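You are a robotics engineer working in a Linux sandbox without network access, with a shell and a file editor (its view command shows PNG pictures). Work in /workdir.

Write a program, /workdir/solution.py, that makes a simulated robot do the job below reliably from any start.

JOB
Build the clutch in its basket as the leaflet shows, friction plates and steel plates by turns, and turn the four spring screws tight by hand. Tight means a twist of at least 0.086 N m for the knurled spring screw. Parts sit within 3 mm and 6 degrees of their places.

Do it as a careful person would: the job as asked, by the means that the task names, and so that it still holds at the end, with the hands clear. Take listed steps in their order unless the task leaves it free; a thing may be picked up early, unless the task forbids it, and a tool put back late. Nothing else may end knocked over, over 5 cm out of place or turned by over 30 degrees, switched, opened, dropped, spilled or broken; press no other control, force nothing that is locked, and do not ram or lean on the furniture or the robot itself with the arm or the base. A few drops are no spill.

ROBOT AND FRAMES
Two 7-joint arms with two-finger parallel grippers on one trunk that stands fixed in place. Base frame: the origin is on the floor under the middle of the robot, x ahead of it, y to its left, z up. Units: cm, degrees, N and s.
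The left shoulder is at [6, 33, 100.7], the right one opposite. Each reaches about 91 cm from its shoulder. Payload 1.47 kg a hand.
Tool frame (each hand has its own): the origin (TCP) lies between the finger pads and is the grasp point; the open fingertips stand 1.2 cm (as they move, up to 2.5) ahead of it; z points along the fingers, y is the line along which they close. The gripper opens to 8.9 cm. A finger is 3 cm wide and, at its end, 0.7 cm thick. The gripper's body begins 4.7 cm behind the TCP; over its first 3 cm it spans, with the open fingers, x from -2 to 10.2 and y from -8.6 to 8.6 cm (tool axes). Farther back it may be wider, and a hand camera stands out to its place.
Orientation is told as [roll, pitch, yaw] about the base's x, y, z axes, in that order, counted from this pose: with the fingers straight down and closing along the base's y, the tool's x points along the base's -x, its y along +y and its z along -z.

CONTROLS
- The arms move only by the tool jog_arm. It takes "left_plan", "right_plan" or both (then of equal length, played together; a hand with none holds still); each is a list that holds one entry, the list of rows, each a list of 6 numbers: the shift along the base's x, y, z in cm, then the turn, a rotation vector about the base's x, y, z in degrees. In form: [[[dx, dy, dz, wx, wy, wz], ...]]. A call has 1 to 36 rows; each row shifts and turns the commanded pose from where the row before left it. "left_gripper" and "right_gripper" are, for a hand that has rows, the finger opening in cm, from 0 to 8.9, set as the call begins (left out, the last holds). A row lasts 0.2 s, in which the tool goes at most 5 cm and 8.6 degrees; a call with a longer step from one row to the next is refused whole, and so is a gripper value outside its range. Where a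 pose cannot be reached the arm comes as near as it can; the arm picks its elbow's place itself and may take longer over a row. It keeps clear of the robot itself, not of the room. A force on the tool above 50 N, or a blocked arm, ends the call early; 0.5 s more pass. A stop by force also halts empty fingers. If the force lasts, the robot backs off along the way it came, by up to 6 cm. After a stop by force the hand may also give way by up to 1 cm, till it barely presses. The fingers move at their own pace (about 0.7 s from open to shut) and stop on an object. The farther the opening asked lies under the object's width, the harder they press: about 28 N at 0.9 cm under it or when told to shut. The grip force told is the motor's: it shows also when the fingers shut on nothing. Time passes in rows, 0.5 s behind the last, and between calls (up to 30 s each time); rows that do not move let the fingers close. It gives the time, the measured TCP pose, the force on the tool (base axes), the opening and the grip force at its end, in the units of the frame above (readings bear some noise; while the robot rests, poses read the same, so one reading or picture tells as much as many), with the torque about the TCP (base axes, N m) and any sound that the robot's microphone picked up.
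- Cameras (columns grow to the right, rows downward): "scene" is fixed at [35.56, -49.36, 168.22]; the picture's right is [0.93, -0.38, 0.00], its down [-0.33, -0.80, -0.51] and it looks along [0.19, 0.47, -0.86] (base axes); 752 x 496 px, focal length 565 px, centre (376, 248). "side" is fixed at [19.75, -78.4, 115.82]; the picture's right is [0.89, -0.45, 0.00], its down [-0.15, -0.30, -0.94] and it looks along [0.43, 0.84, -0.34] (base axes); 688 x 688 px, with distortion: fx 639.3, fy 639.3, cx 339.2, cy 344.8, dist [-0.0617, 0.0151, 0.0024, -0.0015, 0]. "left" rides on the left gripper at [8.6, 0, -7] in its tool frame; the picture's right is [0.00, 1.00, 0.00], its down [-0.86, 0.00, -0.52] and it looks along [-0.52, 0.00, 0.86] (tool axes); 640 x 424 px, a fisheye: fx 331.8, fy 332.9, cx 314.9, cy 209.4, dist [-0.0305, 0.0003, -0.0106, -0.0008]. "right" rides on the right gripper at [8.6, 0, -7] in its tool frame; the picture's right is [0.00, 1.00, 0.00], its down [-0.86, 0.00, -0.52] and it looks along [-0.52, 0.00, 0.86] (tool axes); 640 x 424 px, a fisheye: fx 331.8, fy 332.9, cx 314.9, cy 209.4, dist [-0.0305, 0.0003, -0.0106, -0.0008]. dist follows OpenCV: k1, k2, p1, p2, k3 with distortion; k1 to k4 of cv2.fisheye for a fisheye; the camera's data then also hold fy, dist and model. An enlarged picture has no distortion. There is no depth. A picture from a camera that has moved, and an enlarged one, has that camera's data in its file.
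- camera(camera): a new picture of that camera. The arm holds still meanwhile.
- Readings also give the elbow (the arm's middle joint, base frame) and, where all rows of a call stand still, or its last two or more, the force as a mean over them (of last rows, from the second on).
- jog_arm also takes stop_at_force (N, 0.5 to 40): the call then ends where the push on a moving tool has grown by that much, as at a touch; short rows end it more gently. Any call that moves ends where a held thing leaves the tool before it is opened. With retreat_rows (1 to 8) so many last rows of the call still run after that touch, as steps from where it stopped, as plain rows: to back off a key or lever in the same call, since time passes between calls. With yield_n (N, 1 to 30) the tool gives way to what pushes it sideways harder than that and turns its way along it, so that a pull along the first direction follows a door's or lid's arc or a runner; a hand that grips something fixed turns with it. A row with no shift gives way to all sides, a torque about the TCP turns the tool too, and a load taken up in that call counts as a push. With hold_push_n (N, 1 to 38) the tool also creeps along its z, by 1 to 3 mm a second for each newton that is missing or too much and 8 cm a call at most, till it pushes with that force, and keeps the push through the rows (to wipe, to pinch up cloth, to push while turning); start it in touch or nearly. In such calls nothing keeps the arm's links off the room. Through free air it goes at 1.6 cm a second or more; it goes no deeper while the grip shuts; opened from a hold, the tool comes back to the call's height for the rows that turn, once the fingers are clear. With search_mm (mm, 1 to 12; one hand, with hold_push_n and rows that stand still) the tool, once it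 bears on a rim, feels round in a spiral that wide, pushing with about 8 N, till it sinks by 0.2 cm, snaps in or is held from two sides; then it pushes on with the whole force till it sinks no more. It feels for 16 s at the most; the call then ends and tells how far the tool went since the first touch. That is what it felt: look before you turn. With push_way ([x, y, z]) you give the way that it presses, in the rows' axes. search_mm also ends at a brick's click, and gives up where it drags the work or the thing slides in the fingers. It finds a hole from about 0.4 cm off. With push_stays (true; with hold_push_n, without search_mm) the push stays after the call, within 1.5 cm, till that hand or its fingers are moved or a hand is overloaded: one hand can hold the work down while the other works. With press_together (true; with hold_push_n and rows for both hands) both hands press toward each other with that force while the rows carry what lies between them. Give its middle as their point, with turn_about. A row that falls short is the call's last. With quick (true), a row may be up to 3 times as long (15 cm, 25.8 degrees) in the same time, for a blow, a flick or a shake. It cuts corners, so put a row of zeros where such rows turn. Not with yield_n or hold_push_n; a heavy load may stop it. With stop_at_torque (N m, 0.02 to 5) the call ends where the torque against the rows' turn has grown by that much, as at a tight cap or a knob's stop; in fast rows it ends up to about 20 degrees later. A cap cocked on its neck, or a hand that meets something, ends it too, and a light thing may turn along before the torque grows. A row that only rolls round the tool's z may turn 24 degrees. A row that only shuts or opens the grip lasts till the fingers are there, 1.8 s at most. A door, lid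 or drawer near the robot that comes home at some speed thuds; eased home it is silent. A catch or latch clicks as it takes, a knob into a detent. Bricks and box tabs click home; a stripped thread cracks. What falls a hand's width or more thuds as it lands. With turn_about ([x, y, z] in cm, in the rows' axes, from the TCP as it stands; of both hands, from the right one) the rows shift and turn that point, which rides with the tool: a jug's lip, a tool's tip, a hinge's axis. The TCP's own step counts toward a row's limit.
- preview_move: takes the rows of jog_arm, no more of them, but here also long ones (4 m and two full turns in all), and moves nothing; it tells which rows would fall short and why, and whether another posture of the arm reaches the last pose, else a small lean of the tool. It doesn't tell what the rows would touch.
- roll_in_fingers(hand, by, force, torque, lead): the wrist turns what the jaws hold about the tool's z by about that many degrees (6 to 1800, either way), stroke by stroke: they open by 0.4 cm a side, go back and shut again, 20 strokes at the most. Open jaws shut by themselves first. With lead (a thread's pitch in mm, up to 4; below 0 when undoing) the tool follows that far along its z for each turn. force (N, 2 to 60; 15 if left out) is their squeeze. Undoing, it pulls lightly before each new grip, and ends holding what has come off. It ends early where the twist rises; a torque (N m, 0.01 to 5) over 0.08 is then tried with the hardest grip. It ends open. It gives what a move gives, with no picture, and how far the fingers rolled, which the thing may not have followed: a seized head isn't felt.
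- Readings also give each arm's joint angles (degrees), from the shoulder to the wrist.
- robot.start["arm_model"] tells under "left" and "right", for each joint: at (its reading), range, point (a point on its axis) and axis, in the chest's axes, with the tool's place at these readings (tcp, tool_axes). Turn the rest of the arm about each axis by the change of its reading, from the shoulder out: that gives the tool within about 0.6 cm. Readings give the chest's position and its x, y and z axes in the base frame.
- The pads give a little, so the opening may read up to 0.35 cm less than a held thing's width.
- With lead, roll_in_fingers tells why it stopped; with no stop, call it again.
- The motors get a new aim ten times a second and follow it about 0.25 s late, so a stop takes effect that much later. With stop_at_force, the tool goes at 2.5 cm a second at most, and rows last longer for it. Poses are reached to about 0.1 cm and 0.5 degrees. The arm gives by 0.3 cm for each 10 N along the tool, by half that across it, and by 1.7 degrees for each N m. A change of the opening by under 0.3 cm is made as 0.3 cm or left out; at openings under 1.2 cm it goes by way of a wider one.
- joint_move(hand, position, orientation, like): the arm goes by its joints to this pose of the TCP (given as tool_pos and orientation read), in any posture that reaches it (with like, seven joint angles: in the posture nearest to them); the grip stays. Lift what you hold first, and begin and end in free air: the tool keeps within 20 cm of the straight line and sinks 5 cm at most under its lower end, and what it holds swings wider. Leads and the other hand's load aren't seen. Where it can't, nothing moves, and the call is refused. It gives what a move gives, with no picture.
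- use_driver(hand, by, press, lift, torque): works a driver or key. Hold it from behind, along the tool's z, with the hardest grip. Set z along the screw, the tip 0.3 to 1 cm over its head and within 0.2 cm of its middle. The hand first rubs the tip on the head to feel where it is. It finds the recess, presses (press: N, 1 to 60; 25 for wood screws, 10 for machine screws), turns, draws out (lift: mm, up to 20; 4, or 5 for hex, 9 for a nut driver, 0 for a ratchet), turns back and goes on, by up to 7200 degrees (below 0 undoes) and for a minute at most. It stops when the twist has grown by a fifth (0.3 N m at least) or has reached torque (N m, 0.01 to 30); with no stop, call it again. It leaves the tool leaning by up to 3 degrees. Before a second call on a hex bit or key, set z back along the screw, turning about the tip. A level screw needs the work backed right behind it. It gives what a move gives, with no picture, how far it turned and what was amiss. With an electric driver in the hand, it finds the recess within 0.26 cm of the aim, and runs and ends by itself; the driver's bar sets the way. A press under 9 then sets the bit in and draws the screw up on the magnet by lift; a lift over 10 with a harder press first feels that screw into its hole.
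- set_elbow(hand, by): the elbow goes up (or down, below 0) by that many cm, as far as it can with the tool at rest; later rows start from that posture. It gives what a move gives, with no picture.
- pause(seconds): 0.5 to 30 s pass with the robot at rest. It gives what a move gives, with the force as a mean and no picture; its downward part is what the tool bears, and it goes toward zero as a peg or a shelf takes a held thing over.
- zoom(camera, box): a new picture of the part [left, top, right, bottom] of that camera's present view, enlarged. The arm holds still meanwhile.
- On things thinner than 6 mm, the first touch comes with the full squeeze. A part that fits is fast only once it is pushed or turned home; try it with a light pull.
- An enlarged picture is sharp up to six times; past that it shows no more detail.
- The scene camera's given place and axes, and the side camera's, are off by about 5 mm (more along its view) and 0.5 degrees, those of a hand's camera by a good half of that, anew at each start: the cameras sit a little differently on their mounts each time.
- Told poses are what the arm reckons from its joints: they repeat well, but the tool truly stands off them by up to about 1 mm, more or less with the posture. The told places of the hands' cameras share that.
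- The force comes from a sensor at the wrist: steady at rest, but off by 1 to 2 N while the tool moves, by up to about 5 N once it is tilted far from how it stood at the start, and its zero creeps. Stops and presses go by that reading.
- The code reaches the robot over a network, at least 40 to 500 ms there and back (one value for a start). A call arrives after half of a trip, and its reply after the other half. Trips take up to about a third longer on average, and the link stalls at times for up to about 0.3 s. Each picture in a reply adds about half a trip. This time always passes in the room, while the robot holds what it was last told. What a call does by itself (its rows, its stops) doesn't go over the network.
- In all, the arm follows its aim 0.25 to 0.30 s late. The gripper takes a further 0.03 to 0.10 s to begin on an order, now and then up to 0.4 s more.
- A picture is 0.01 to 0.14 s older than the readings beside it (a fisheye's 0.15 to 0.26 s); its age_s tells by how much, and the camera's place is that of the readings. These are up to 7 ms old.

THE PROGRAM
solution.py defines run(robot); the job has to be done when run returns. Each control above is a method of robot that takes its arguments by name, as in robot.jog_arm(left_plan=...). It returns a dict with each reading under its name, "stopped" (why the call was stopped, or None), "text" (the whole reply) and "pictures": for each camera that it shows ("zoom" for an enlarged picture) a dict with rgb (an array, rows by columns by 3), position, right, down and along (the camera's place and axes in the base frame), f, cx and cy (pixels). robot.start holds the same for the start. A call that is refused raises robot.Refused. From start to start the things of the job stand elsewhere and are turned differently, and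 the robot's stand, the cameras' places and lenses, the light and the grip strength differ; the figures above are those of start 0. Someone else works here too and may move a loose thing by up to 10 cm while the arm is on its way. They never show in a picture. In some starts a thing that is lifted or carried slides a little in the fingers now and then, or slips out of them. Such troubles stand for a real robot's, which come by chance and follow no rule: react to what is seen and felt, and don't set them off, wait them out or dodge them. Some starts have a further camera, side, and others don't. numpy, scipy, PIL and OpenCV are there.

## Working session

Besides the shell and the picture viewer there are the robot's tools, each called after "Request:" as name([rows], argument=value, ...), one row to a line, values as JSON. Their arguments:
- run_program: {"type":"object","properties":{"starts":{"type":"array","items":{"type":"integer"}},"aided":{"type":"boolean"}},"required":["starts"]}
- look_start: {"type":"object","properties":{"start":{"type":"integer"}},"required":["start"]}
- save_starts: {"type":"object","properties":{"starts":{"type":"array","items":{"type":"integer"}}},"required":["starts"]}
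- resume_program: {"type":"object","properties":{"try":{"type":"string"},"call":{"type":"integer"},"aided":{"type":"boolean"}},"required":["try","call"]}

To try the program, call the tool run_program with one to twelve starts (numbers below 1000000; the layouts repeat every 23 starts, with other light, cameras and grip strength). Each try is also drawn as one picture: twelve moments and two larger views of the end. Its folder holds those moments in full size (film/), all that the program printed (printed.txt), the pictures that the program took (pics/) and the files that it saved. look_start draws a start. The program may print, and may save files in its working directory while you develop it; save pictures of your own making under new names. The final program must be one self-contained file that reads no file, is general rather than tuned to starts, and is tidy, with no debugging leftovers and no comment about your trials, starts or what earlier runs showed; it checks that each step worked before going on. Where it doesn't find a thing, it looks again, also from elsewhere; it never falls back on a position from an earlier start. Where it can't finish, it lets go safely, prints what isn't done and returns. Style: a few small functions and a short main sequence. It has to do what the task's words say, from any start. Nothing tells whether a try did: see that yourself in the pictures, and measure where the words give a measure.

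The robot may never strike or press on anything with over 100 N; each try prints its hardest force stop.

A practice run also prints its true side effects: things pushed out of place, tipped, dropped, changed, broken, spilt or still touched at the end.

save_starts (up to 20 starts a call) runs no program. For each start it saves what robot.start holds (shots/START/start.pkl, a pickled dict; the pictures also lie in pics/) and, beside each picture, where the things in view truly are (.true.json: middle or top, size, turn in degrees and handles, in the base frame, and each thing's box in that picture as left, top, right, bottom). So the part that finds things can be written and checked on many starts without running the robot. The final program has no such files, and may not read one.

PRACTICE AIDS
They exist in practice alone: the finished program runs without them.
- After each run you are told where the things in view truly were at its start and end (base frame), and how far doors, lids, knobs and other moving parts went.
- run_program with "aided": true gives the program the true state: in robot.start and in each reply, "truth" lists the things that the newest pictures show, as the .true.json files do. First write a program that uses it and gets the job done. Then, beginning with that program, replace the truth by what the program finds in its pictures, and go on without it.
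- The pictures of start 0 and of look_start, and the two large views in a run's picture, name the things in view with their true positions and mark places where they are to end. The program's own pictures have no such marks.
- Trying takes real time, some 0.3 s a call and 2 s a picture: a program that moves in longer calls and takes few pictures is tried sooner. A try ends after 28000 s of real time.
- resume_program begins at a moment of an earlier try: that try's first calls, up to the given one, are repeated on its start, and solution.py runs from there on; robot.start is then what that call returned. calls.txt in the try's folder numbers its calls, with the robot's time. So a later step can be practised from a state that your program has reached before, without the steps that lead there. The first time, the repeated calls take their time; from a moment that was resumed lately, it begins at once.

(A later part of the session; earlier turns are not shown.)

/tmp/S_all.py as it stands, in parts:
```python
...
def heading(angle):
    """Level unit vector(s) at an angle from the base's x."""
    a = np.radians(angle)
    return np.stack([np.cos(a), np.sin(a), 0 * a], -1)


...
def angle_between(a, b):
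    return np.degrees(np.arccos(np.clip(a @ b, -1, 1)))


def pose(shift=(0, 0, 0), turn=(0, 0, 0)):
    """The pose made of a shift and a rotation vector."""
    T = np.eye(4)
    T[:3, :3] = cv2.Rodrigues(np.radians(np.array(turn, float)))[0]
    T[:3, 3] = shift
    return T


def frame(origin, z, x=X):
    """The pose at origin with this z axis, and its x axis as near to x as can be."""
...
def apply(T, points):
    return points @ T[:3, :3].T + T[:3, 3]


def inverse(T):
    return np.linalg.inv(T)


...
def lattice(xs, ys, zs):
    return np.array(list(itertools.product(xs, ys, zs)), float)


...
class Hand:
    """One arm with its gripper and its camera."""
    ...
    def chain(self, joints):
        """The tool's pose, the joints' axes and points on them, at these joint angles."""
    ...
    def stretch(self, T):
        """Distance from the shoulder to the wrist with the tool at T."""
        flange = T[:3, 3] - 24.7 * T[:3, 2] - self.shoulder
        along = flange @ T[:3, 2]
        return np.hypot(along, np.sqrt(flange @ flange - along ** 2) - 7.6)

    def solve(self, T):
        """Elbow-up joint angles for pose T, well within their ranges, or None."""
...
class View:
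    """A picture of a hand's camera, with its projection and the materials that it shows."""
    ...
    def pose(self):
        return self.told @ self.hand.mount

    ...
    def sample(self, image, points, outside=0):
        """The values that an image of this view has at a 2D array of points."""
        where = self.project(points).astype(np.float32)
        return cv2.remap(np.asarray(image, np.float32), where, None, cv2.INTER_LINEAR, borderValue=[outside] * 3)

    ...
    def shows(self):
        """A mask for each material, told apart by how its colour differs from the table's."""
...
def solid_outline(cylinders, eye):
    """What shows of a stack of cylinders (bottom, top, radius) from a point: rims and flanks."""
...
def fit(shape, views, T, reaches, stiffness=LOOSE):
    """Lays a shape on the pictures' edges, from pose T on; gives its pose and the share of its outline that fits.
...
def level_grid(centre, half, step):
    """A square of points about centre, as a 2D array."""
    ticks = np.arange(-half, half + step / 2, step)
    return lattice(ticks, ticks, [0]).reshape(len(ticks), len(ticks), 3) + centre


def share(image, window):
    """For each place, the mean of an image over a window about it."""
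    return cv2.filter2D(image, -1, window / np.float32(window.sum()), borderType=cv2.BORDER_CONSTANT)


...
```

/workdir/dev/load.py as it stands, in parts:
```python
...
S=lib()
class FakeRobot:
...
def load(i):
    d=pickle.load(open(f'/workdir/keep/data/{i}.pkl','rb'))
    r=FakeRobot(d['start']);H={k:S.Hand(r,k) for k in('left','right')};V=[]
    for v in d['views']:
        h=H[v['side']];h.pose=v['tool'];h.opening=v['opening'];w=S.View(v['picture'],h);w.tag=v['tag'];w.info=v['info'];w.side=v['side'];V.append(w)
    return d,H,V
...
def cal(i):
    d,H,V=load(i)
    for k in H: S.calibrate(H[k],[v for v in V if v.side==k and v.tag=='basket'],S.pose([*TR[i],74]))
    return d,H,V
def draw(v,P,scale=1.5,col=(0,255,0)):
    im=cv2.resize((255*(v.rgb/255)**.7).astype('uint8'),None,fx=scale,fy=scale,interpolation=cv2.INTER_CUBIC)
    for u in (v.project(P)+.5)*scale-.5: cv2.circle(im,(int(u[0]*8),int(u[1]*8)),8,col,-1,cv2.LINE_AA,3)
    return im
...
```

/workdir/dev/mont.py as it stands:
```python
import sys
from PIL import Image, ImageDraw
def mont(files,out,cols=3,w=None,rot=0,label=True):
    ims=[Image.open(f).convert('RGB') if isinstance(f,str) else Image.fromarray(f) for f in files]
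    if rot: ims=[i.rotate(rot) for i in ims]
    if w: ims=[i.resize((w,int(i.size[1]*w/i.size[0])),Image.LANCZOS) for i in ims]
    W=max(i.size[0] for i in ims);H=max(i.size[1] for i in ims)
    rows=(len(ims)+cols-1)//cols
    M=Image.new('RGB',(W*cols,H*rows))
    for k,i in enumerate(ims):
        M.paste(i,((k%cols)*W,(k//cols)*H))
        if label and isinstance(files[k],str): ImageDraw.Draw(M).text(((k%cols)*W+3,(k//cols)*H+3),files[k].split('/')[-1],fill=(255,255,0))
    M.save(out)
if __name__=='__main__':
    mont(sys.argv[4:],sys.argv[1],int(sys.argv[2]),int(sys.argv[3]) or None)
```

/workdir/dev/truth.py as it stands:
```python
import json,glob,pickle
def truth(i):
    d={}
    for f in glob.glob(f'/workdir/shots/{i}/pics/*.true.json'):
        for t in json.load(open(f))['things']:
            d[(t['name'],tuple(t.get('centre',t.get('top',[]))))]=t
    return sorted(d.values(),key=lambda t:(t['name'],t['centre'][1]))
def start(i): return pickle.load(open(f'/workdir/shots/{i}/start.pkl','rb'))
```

View /tmp/v/a.png

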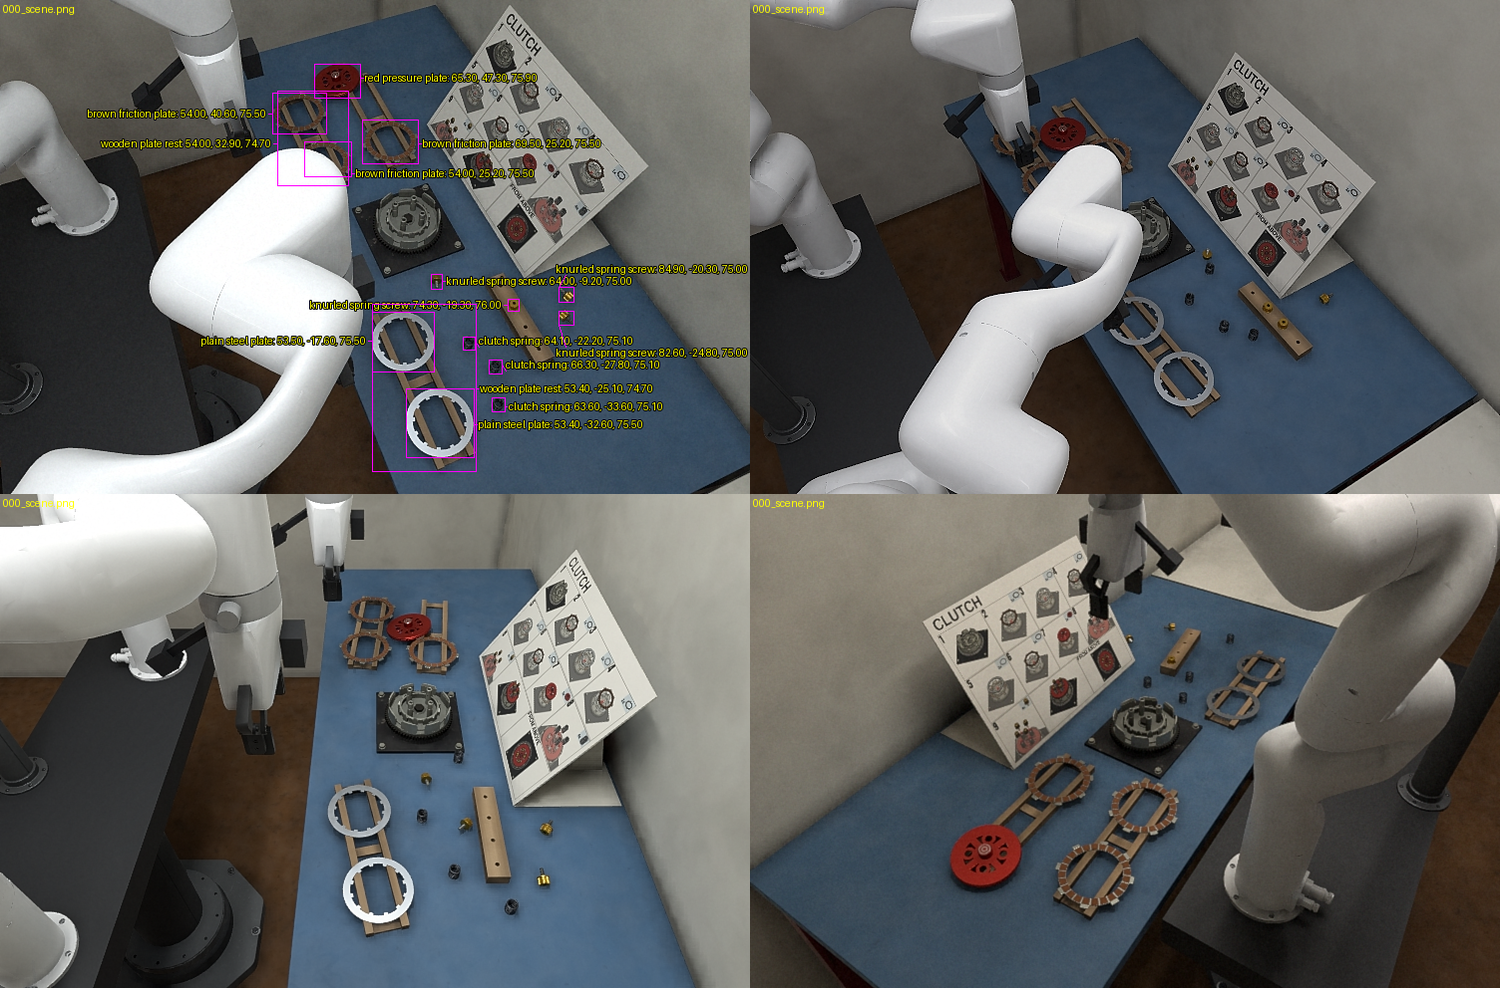

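```bash
cd /workdir; python - <<'E'
import sys,json;sys.path.insert(0,'dev')
from truth import *
import numpy as np
BS=json.load(open('dev/baskets.json'));BS['6']=[63.6,-1,0]
for i in range(23):
    B=np.round((np.array(BS[str(i)][:2])+1)/5)*5-1
    T=truth(i)
    s=' '.join(f"({t['centre'][0]:.0f},{t['centre'][1]:.0f},{t['centre'][2]:.1f} t{t['tilt']} r{np.hypot(t['centre'][0]-6,t['centre'][1]+33):.0f})" for t in T if 'screw' in t['name'])
    r=[t for t in T if 'red' in t['name']]
    print(i,B,'rR%.0f'%np.hypot(B[0]-6,B[1]+33),s,'red',[(t['centre'][2],t['tilt']) for t in r], 'spr',[t['tilt'] for t in T if t['name']=='clutch spring'], 'F',[t['tilt'] for t in T if 'friction' in t['name']], 'S',[t['tilt'] for t in T if 'steel' in t['name']])
E
cat dev/m3.py | head -30
```

```text
0 [64.  4.] rR69 (83,-25,75.0 t98 r77) (85,-20,75.0 t98 r80) (74,-19,76.0 t0 r70) (64,-9,75.0 t99 r63) red [(75.9, 9)] spr [0, 0, 0, 0] F [0, 0, 0] S [0, 0]
1 [59. 14.] rR71 (75,-19,75.0 t100 r70) (80,-13,75.0 t100 r76) (67,-6,75.0 t98 r66) (59,1,75.0 t100 r63) red [(76.0, 10)] spr [0, 0, 0, 0] F [0, 0, 0] S [0, 0]
2 [64. -1.] rR66 (74,-28,75.1 t0 r69) (66,-37,75.0 t98 r60) (85,-31,75.0 t98 r79) (68,-28,75.0 t99 r62) (74,-21,76.0 t0 r69) red [(76.4, 0)] spr [0, 0, 0, 0] F [0, 0, 0] S [0, 0]
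3 [64.  4.] rR69 (67,-32,75.0 t98 r61) (85,-26,75.0 t98 r79) (74,-21,76.0 t0 r70) (74,-16,76.0 t0 r70) red [(75.8, 8)] spr [0, 0, 0, 0] F [0, 0, 0] S [0, 0]
4 [64.  9.] rR72 (68,-29,75.0 t100 r62) (74,-20,76.0 t0 r70) (78,-17,75.0 t98 r74) (73,-6,75.0 t100 r72) red [(76.2, 6)] spr [0, 0, 0, 0] F [0, 0, 0] S [0, 0]
5 [59.  9.] rR68 (70,-25,76.0 t0 r64) (76,-23,75.0 t98 r71) (79,-17,75.0 t98 r75) (70,-11,76.0 t0 r67) red [(76.4, 0)] spr [0, 0, 0, 0] F [0, 0, 0] S [0, 0]
6 [64. -1.] rR66 (87,-36,75.0 t100 r81) (74,-30,76.0 t0 r69) (74,-21,76.0 t0 r69) (71,-16,75.0 t98 r67) red [(76.2, 13)] spr [0, 0, 0, 0] F [0, 0, 0] S [0, 0]
7 [44.  9.] rR57 (50,-17,75.1 t0 r47) (56,-29,75.0 t98 r50) (71,-21,75.0 t98 r66) (58,-18,75.0 t98 r54) (50,-10,76.0 t0 r50) red [(76.3, 13)] spr [0, 0, 0, 0] F [0, 0, 0] S [0, 0]
8 [64. -1.] rR66 (73,-39,75.0 t100 r67) (76,-28,76.0 t0 r70) (83,-26,75.0 t100 r77) (66,-14,75.0 t98 r63) red [(75.9, 9)] spr [0, 0, 0, 0] F [0, 0, 0] S [0, 0]
9 [64.  4.] rR69 (74,-23,75.1 t0 r69) (71,-31,75.0 t98 r65) (74,-25,76.0 t0 r69) (74,-21,76.0 t0 r70) (76,-7,75.0 t98 r75) red [(76.0, 10)] spr [0, 0, 0, 0] F [0, 0, 0] S [0, 0]
10 [64.  4.] rR69 (79,-36,75.0 t98 r73) (75,-30,76.0 t0 r69) (86,-21,75.0 t98 r81) (75,-21,76.0 t0 r70) red [(76.4, 0)] spr [0, 0, 0, 0] F [0, 0, 0] S [0, 0]
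11 [59.  9.] rR68 (70,-18,75.1 t0 r65) (77,-26,75.0 t98 r72) (70,-20,76.0 t0 r65) (78,-18,75.0 t100 r74) (70,-4,75.0 t98 r70) red [(76.0, 10)] spr [0, 0, 0, 0] F [0, 0, 0] S [0, 0]
12 [59. 14.] rR71 (70,-13,75.1 t0 r67) (81,-26,75.0 t98 r75) (79,-16,75.0 t98 r75) (78,-11,75.0 t98 r75) (63,-0,75.0 t98 r66) red [(75.8, 8)] spr [0, 0, 0, 0] F [0, 0, 0] S [0, 0]
13 [64. 14.] rR75 (82,-21,75.0 t98 r77) (84,-12,75.0 t98 r81) (70,-12,75.0 t98 r68) (65,-2,75.0 t98 r66) red [(76.1, 12)] spr [0, 0, 0, 0] F [0, 0, 0] S [0, 0]
14 [64.  4.] rR69 (74,-36,75.0 t98 r68) (83,-24,75.0 t98 r78) (74,-21,76.0 t0 r70) (75,-9,75.0 t98 r73) red [(76.4, 0)] spr [0, 0, 0, 0] F [0, 0, 0] S [0, 0]
15 [54.  9.] rR64 (64,-20,76.0 t0 r60) (81,-18,75.0 t98 r76) (64,-16,76.0 t0 r61) (66,-2,75.0 t98 r68) red [(76.4, 0)] spr [0, 0, 0, 0] F [0, 0, 0] S [0, 0]
16 [64.  4.] rR69 (76,-29,76.0 t0 r70) (88,-28,75.0 t98 r83) (76,-24,76.0 t0 r70) (74,-7,75.3 t180 r73) red [(76.5, 2)] spr [0, 0, 0, 0] F [0, 0, 2] S [0, 0]
17 [54. -1.] rR58 (72,-35,75.0 t100 r66) (76,-28,75.0 t98 r70) (66,-23,76.0 t0 r60) (66,-19,76.0 t0 r61) red [(75.8, 8)] spr [0, 0, 0, 0] F [0, 0, 0] S [0, 0]
18 [59. 14.] rR71 (64,-24,75.0 t98 r58) (76,-22,75.0 t98 r70) (80,-14,75.0 t98 r77) (66,1,75.0 t99 r69) red [(76.4, 0)] spr [0, 0, 0, 0] F [0, 0, 0] S [0, 0]
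19 [59.  4.] rR65 (63,-34,75.0 t98 r57) (84,-24,75.0 t98 r78) (79,-18,75.0 t100 r75) (72,-1,75.0 t98 r73) red [(76.2, 7)] spr [0, 0, 0, 0] F [0, 0, 0] S [0, 0]
20 [39. 14.] rR57 (55,-23,75.0 t98 r50) (60,-13,75.0 t98 r57) (66,-12,75.0 t98 r64) (46,-9,76.0 t0 r47) red [(76.4, 5)] spr [0, 0, 0, 0] F [0, 0, 0] S [0, 0]
21 [59. 14.] rR71 (70,-13,75.1 t0 r67) (65,-24,75.0 t100 r60) (77,-15,75.0 t98 r73) (70,-11,76.0 t0 r67) (70,-1,75.0 t100 r71) red [(76.4, 5)] spr [0, 0, 0, 0] F [0, 0, 0] S [0, 0]
22 [59. 14.] rR71 (76,-23,75.0 t98 r71) (76,-14,75.0 t98 r73) (83,-12,75.0 t99 r80) (70,-1,75.0 t98 r72) red [(75.9, 10)] spr [0, 0, 0, 0] F [0, 0, 0] S [0, 0]
from vis import *
from mont import mont
from truth import *
ims=[];out={}
for i in range(23):
    v=V(f'/workdir/shots/{i}/pics/000_left.png')
    o=v.ortho([55,8,74.8],32,5).astype('float32')
    b=np.log((o[...,2]+5)/(o[...,0]+5));nb=((b<.25)&(b>-.25)).astype('float32')
    g=(np.arange(111)-55)/5;X,Y=np.meshgrid(g,-g);best=None
    for a in range(-20,21,1):
        c,s=np.cos(np.radians(a)),np.sin(np.radians(a));d=np.maximum(abs(X*c+Y*s),abs(-X*s+Y*c))
        T=np.where((d<8.4)&(d>7),1,np.where((d>8.4)&(d<9.6),-1,0)).astype('float32')
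        S=cv2.filter2D(nb,-1,T);k=np.unravel_index(S.argmax(),S.shape)
        if best is None or S[k]>best[0]: best=(S[k],55+(k[1]/5-32),8-(k[0]/5-32),a)
    _,x,y,a=best;out[i]=(x,y,a)
    print(i,'%.1f %.1f %d'%(x,y,a),'rL %.0f rR %.0f'%(np.hypot(x-6,y-33),np.hypot(x-6,y+33)))
    ims.append((255*(v.ortho([x,y,79],11,12)/255)**.7).astype('uint8'))
mont(ims,'/tmp/a.png',6)
json.dump(out,open('baskets.json','w'))
```

```bash
cd /workdir
cat > dev/t1.py <<'E'
from load import *
from mont import mont
import time
SCREW=[(-1.5,0,.27),(0,.175,.975),(.175,1.15,.85)]
SPRING=[(-1.03,1.03,.88)]
def spot(mat,band,views,centre,half,step,heights):
    out=np.hypot(*S.level_grid(0,band[1]+1,step).T[:2])
    inside,beside=(out>=band[0])&(out<=band[1]),(abs(out-band[1]-.7)<.3)
    grids=np.array([S.level_grid(centre+S.Z*h,half,step) for h in heights])
    seen=[np.mean([v.sample(v.shows[mat],g) for v in views],0)**2 for g in grids]
    score=np.array([S.share(s,inside)-S.share(s,beside) for s in seen])
    k=np.unravel_index(score.argmax(),score.shape)
    return grids[k],score[k]
ims=[]
for i in (0,13,16):
    d,H,V=cal(i)
    for k,v in enumerate(V):
        if v.tag!='top' or not any(n in v.info['name'] for n in('screw','spring')): continue
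        vs=[v]+[w for w in V[k+1:k+2] if w.tag=='second'];c=np.array(v.info['centre']);t0=time.time()
        screw='screw' in v.info['name']
        p,sc=spot('gold' if screw else 'dark',(0,.9),vs,c+[.3,-.4,0],2.5,.1,np.arange(-1,2,.25))
        if screw:
            G=[S.frame(p,a)@S.pose(-S.Z*.45) for a in [*(S.heading(np.arange(0,360,20))-S.Z*.14),S.Z,-S.Z]]
        else: G=[S.frame(p,a) for a in [*S.heading(np.arange(0,180,20)),S.Z]]
        cyl=SCREW if screw else SPRING
        F=sorted([S.fit(lambda e:S.solid_outline(cyl,e),vs,g,(.4,.3,.2,.12,.08)) for g in G],key=lambda f:-f[1])
        T,q=F[0];other=[f[1] for f in F if S.angle_between(f[0][:3,2],T[:3,2])>25]
        print(i,v.info['name'][-6:],len(vs),'spot',p-c,'%.2f'%sc,'fit',S.apply(T,S.Z*(-.2 if screw else 0))-c,'tilt %.0f/%d'%(S.angle_between(T[:3,2],S.Z),v.info['tilt']),'q %.2f'%q,'n',sum(f[1]>q-.05 for f in F),'other %.2f'%max(other),'%.1fs'%(time.time()-t0))
        ims.append(draw(v,S.apply(T,S.solid_outline(cyl,S.apply(S.inverse(T),v.pose[:3,3]))[:,:3]),1))
mont([im[im.shape[0]//5:-im.shape[0]//5,im.shape[1]//5:-im.shape[1]//5] for im in ims],'/tmp/v/a.png',6,290)
E
cd dev; python t1.py
```

```text
0 spring 2 spot [ 0.1  -0.1  -0.75] 0.86 fit [-0.01  0.06 -0.35] tilt 4/0 q 0.76 n 1 other 0.46 0.4s
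0 spring 2 spot [ 0.    0.   -0.75] 0.88 fit [-0.07  0.04 -0.37] tilt 2/0 q 0.69 n 1 other 0.42 0.4s
0  screw 2 spot [-0.2   0.8  -0.25] 0.80 fit [-0.02 -0.11 -0.04] tilt 98/98 q 0.81 n 3 other 0.47 0.7s
0  screw 2 spot [ 0.3  -0.8   0.25] 0.72 fit [ 0.01 -0.08  0.06] tilt 86/98 q 0.62 n 2 other 0.50 0.7s
0  screw 2 spot [ 0.  -0.1  1. ] 0.90 fit [ 0.   -0.03  1.14] tilt 180/0 q 0.74 n 2 other 0.74 0.7s
0  screw 2 spot [0.4 0.7 0. ] 0.77 fit [ 0.05 -0.14 -0.  ] tilt 98/99 q 0.80 n 2 other 0.44 0.7s
13 spring 2 spot [ 0.3   0.   -0.75] 0.87 fit [ 0.1   0.01 -0.21] tilt 3/0 q 0.84 n 1 other 0.45 0.4s
13 spring 2 spot [ 0.2  0.  -1. ] 0.83 fit [-0.01  0.08 -0.44] tilt 3/0 q 0.62 n 1 other 0.45 0.4s
13  screw 2 spot [ 0.1 -0.8  0.5] 0.61 fit [ 0.14 -0.07  0.41] tilt 90/98 q 0.61 n 2 other 0.46 0.8s
13  screw 2 spot [-0.3  -0.6  -0.25] 0.63 fit [ 0.14  0.01 -0.04] tilt 99/98 q 0.81 n 2 other 0.45 0.8s
13  screw 2 spot [ 0.8   0.7  -0.25] 0.74 fit [ 0.07 -0.01 -0.02] tilt 98/98 q 0.80 n 1 other 0.47 0.8s
13  screw 2 spot [ 0.    0.9  -0.25] 0.80 fit [ 0.11 -0.01 -0.12] tilt 98/98 q 0.78 n 2 other 0.47 0.7s
16 spring 2 spot [ 0.1  0.1 -0.5] 0.86 fit [-0.06  0.15 -0.23] tilt 2/0 q 0.70 n 1 other 0.40 0.4s
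16 spring 2 spot [ 0.   0.2 -1. ] 0.87 fit [-0.14  0.16 -0.18] tilt 1/0 q 0.78 n 1 other 0.41 0.4s
16  screw 2 spot [0.1  0.2  0.25] 0.37 fit [-0.02  0.06  1.22] tilt 179/0 q 0.63 n 1 other 0.55 0.8s
16  screw 2 spot [-0.8   0.1  -0.25] 0.67 fit [-0.04  0.1  -0.01] tilt 93/98 q 0.61 n 2 other 0.52 0.8s
16  screw 2 spot [0.1 0.  1. ] 0.37 fit [0.06 0.05 0.16] tilt 5/0 q 0.63 n 2 other 0.62 0.8s
16  screw 2 spot [ 0.    0.2  -0.25] 0.28 fit [-0.06  0.    0.22] tilt 179/180 q 0.57 n 1 other 0.45 0.7s
```

View /tmp/v/a.png

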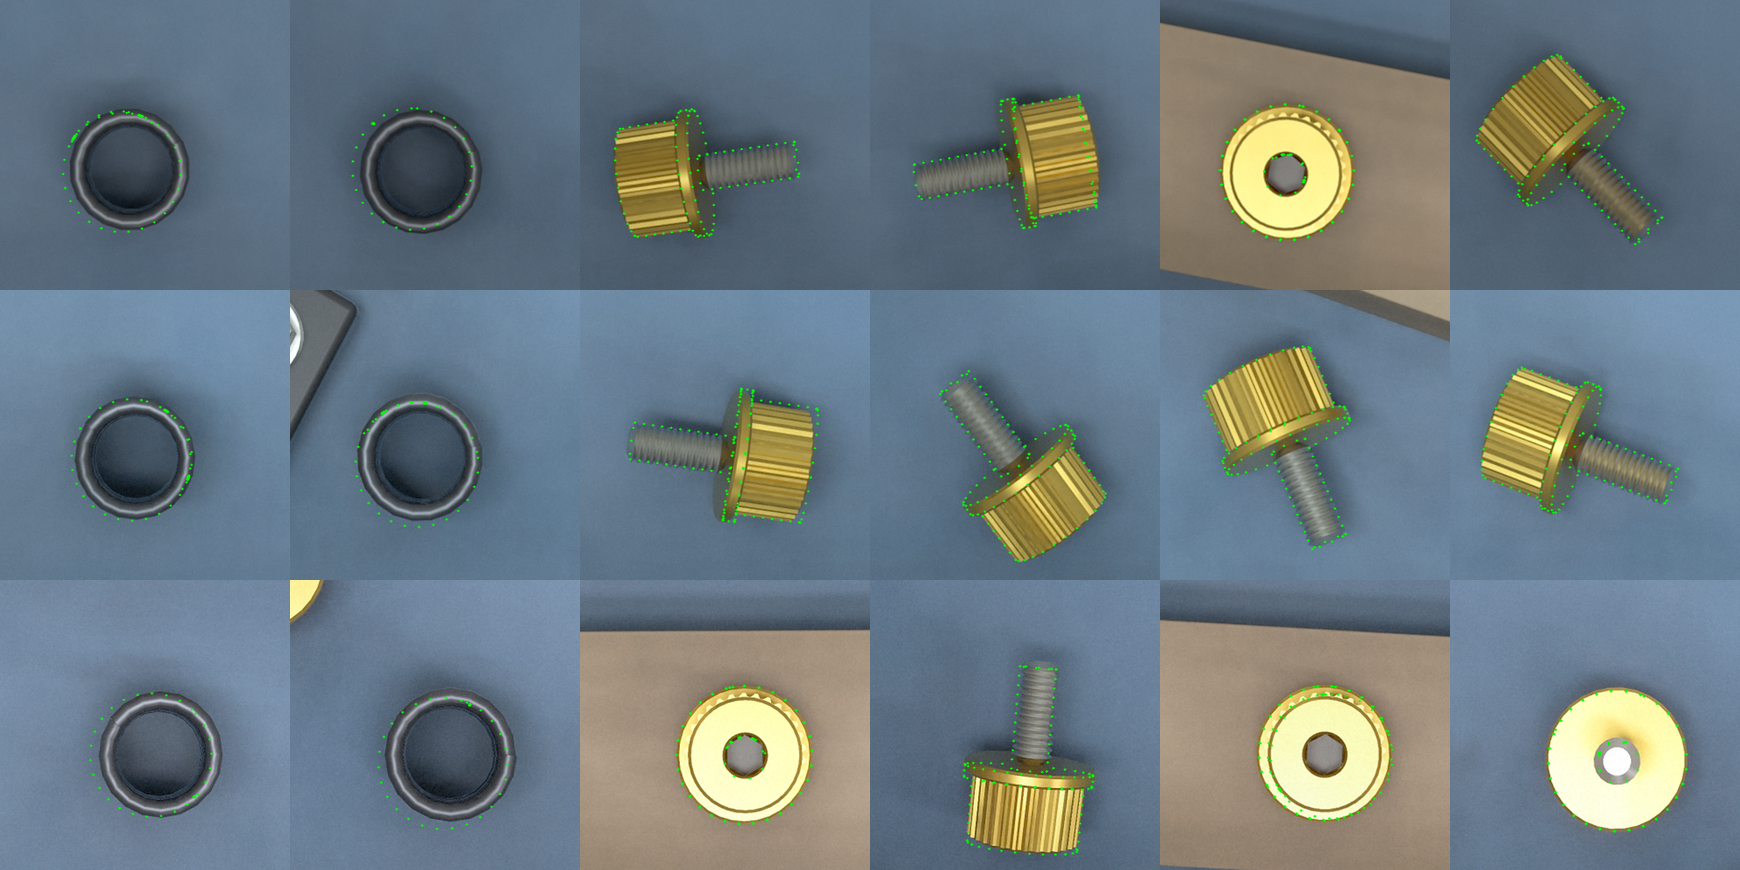

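```bash
cd /workdir/dev; python - <<'E'
from load import *
d,H,V=load(0)
h=H['right'];print(h.arm['range'].round(), h.shoulder)
T=S.frame([62,2,85],-S.Z,S.heading(30));q=h.solve(T);print(q);print(S.apply(S.inverse(h.chain(q)[0]),h.chain(q)[2]), h.chain(q)[1]@T[:3,:3])
for B in ((64,4),(64,14),(64,-1),(39,14),(44,9)):
  print(B)
  for az in range(-60,181,20):
    T=S.frame([*B,84.3]-S.heading(az)*2,S.heading(az),S.Z);q=h.solve(T)
    if q is not None: print('  ',az,q.round(),'str %.0f'%h.stretch(T),'j6',h.chain(q)[2][5].round())
E
```

```text
[[-175.  175.]
 [-116.  118.]
 [-175.  175.]
 [  -3.  181.]
 [-175.  175.]
 [ -95.  178.]
 [-175.  175.]] [  6.  -33.  100.7]
[32.02 44.56  0.   71.73  0.   63.73  2.01]
[[-66.     2.31 -15.7 ]
 [-66.     2.31 -15.7 ]
 [-45.45   1.59 -36.58]
 [-41.71   1.46 -32.9 ]
 [ -7.59   0.26 -24.68]
 [ -7.59   0.26 -24.68]
 [  0.    -0.01 -14.98]] [[ 0.    0.   -1.  ]
 [-0.04 -1.    0.  ]
 [ 0.7  -0.02 -0.71]
 [-0.04 -1.    0.  ]
 [ 0.9  -0.03  0.44]
 [-0.04 -1.   -0.  ]
 [ 0.   -0.    1.  ]]
(64, 4)
   -40 [ 56.  70.   0.  61. -86.  94. 131.] str 60 j6 [40. 17. 89.]
   -20 [  53.   53.    0.   92. -104.   80.  146.] str 52 j6 [37.  9. 91.]
   80 [  13.   50.    0.   97.  110.   78. -149.] str 50 j6 [ 56. -22.  91.]
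   100 [  10.   64.    0.   71.   90.   90. -135.] str 58 j6 [ 63. -23.  90.]
(64, 14)
   -20 [ 59.  68.   0.  65. -98.  82. 133.] str 60 j6 [37. 18. 89.]
   0 [  54.   54.    0.   90. -120.   70.  149.] str 53 j6 [37. 10. 91.]
   80 [  23.   55.    0.   88.  118.   71. -148.] str 53 j6 [ 55. -12.  91.]
   100 [  19.   70.    0.   61.   96.   83. -131.] str 60 j6 [ 63. -13.  89.]
(64, -1)
   -40 [ 53.  61.   0.  77. -88.  92. 138.] str 56 j6 [40. 12. 90.]
   80 [   7.   49.    0.  100.  105.   81. -150.] str 49 j6 [ 56. -27.  91.]
   100 [   5.   63.    0.   74.   86.   94. -137.] str 57 j6 [ 63. -28.  90.]
(39, 14)
   -40 [ 81.  70.   0.  59. -69. 114. 134.] str 61 j6 [15. 27. 90.]
   -20 [ 83.  53.   0.  92. -79.  97. 146.] str 52 j6 [12. 19. 91.]
   140 [  27.   61.    0.   78.   73.  105. -140.] str 56 j6 [56. -7. 90.]
(44, 9)
   -40 [ 75.  62.   0.  76. -71. 107. 140.] str 57 j6 [20. 22. 90.]
   120 [  19.   50.    0.   98.   81.   96. -148.] str 50 j6 [ 54. -16.  91.]
   140 [  21.   66.    0.   68.   69.  111. -138.] str 59 j6 [ 61. -12.  90.]
```

```bash
cd /workdir/dev; cat > t2.py <<'E'
from load import *
from truth import *
from mont import mont
import json
BS=json.load(open('baskets.json'));BS['6']=[63.6,-1,0]
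ims=[]
for i in (0,6,7,13,20,21,17,10):
    r=FakeRobot(start(i));B=np.round((np.array(BS[str(i)][:2])+1)/5)*5-1
    for k in ('left','right'):
        h=S.Hand(r,k);v=S.View(r.start['pictures'][k],h)
        xs=np.arange(40,0,-.2);ys=np.arange(40,-40,-.2)
        g=S.lattice(xs,ys,[0]).reshape(len(xs),len(ys),3)+[*B,74]
        im=(255*(v.sample(v.rgb,g)/255)**.7).astype('uint8');im[122,::4]=(0,255,0);im[::4,[95,305]]=(0,255,0);ims.append(im)
mont(ims,'/tmp/v/a.png',4)
E
python t2.py
```

```text
(no output)
```

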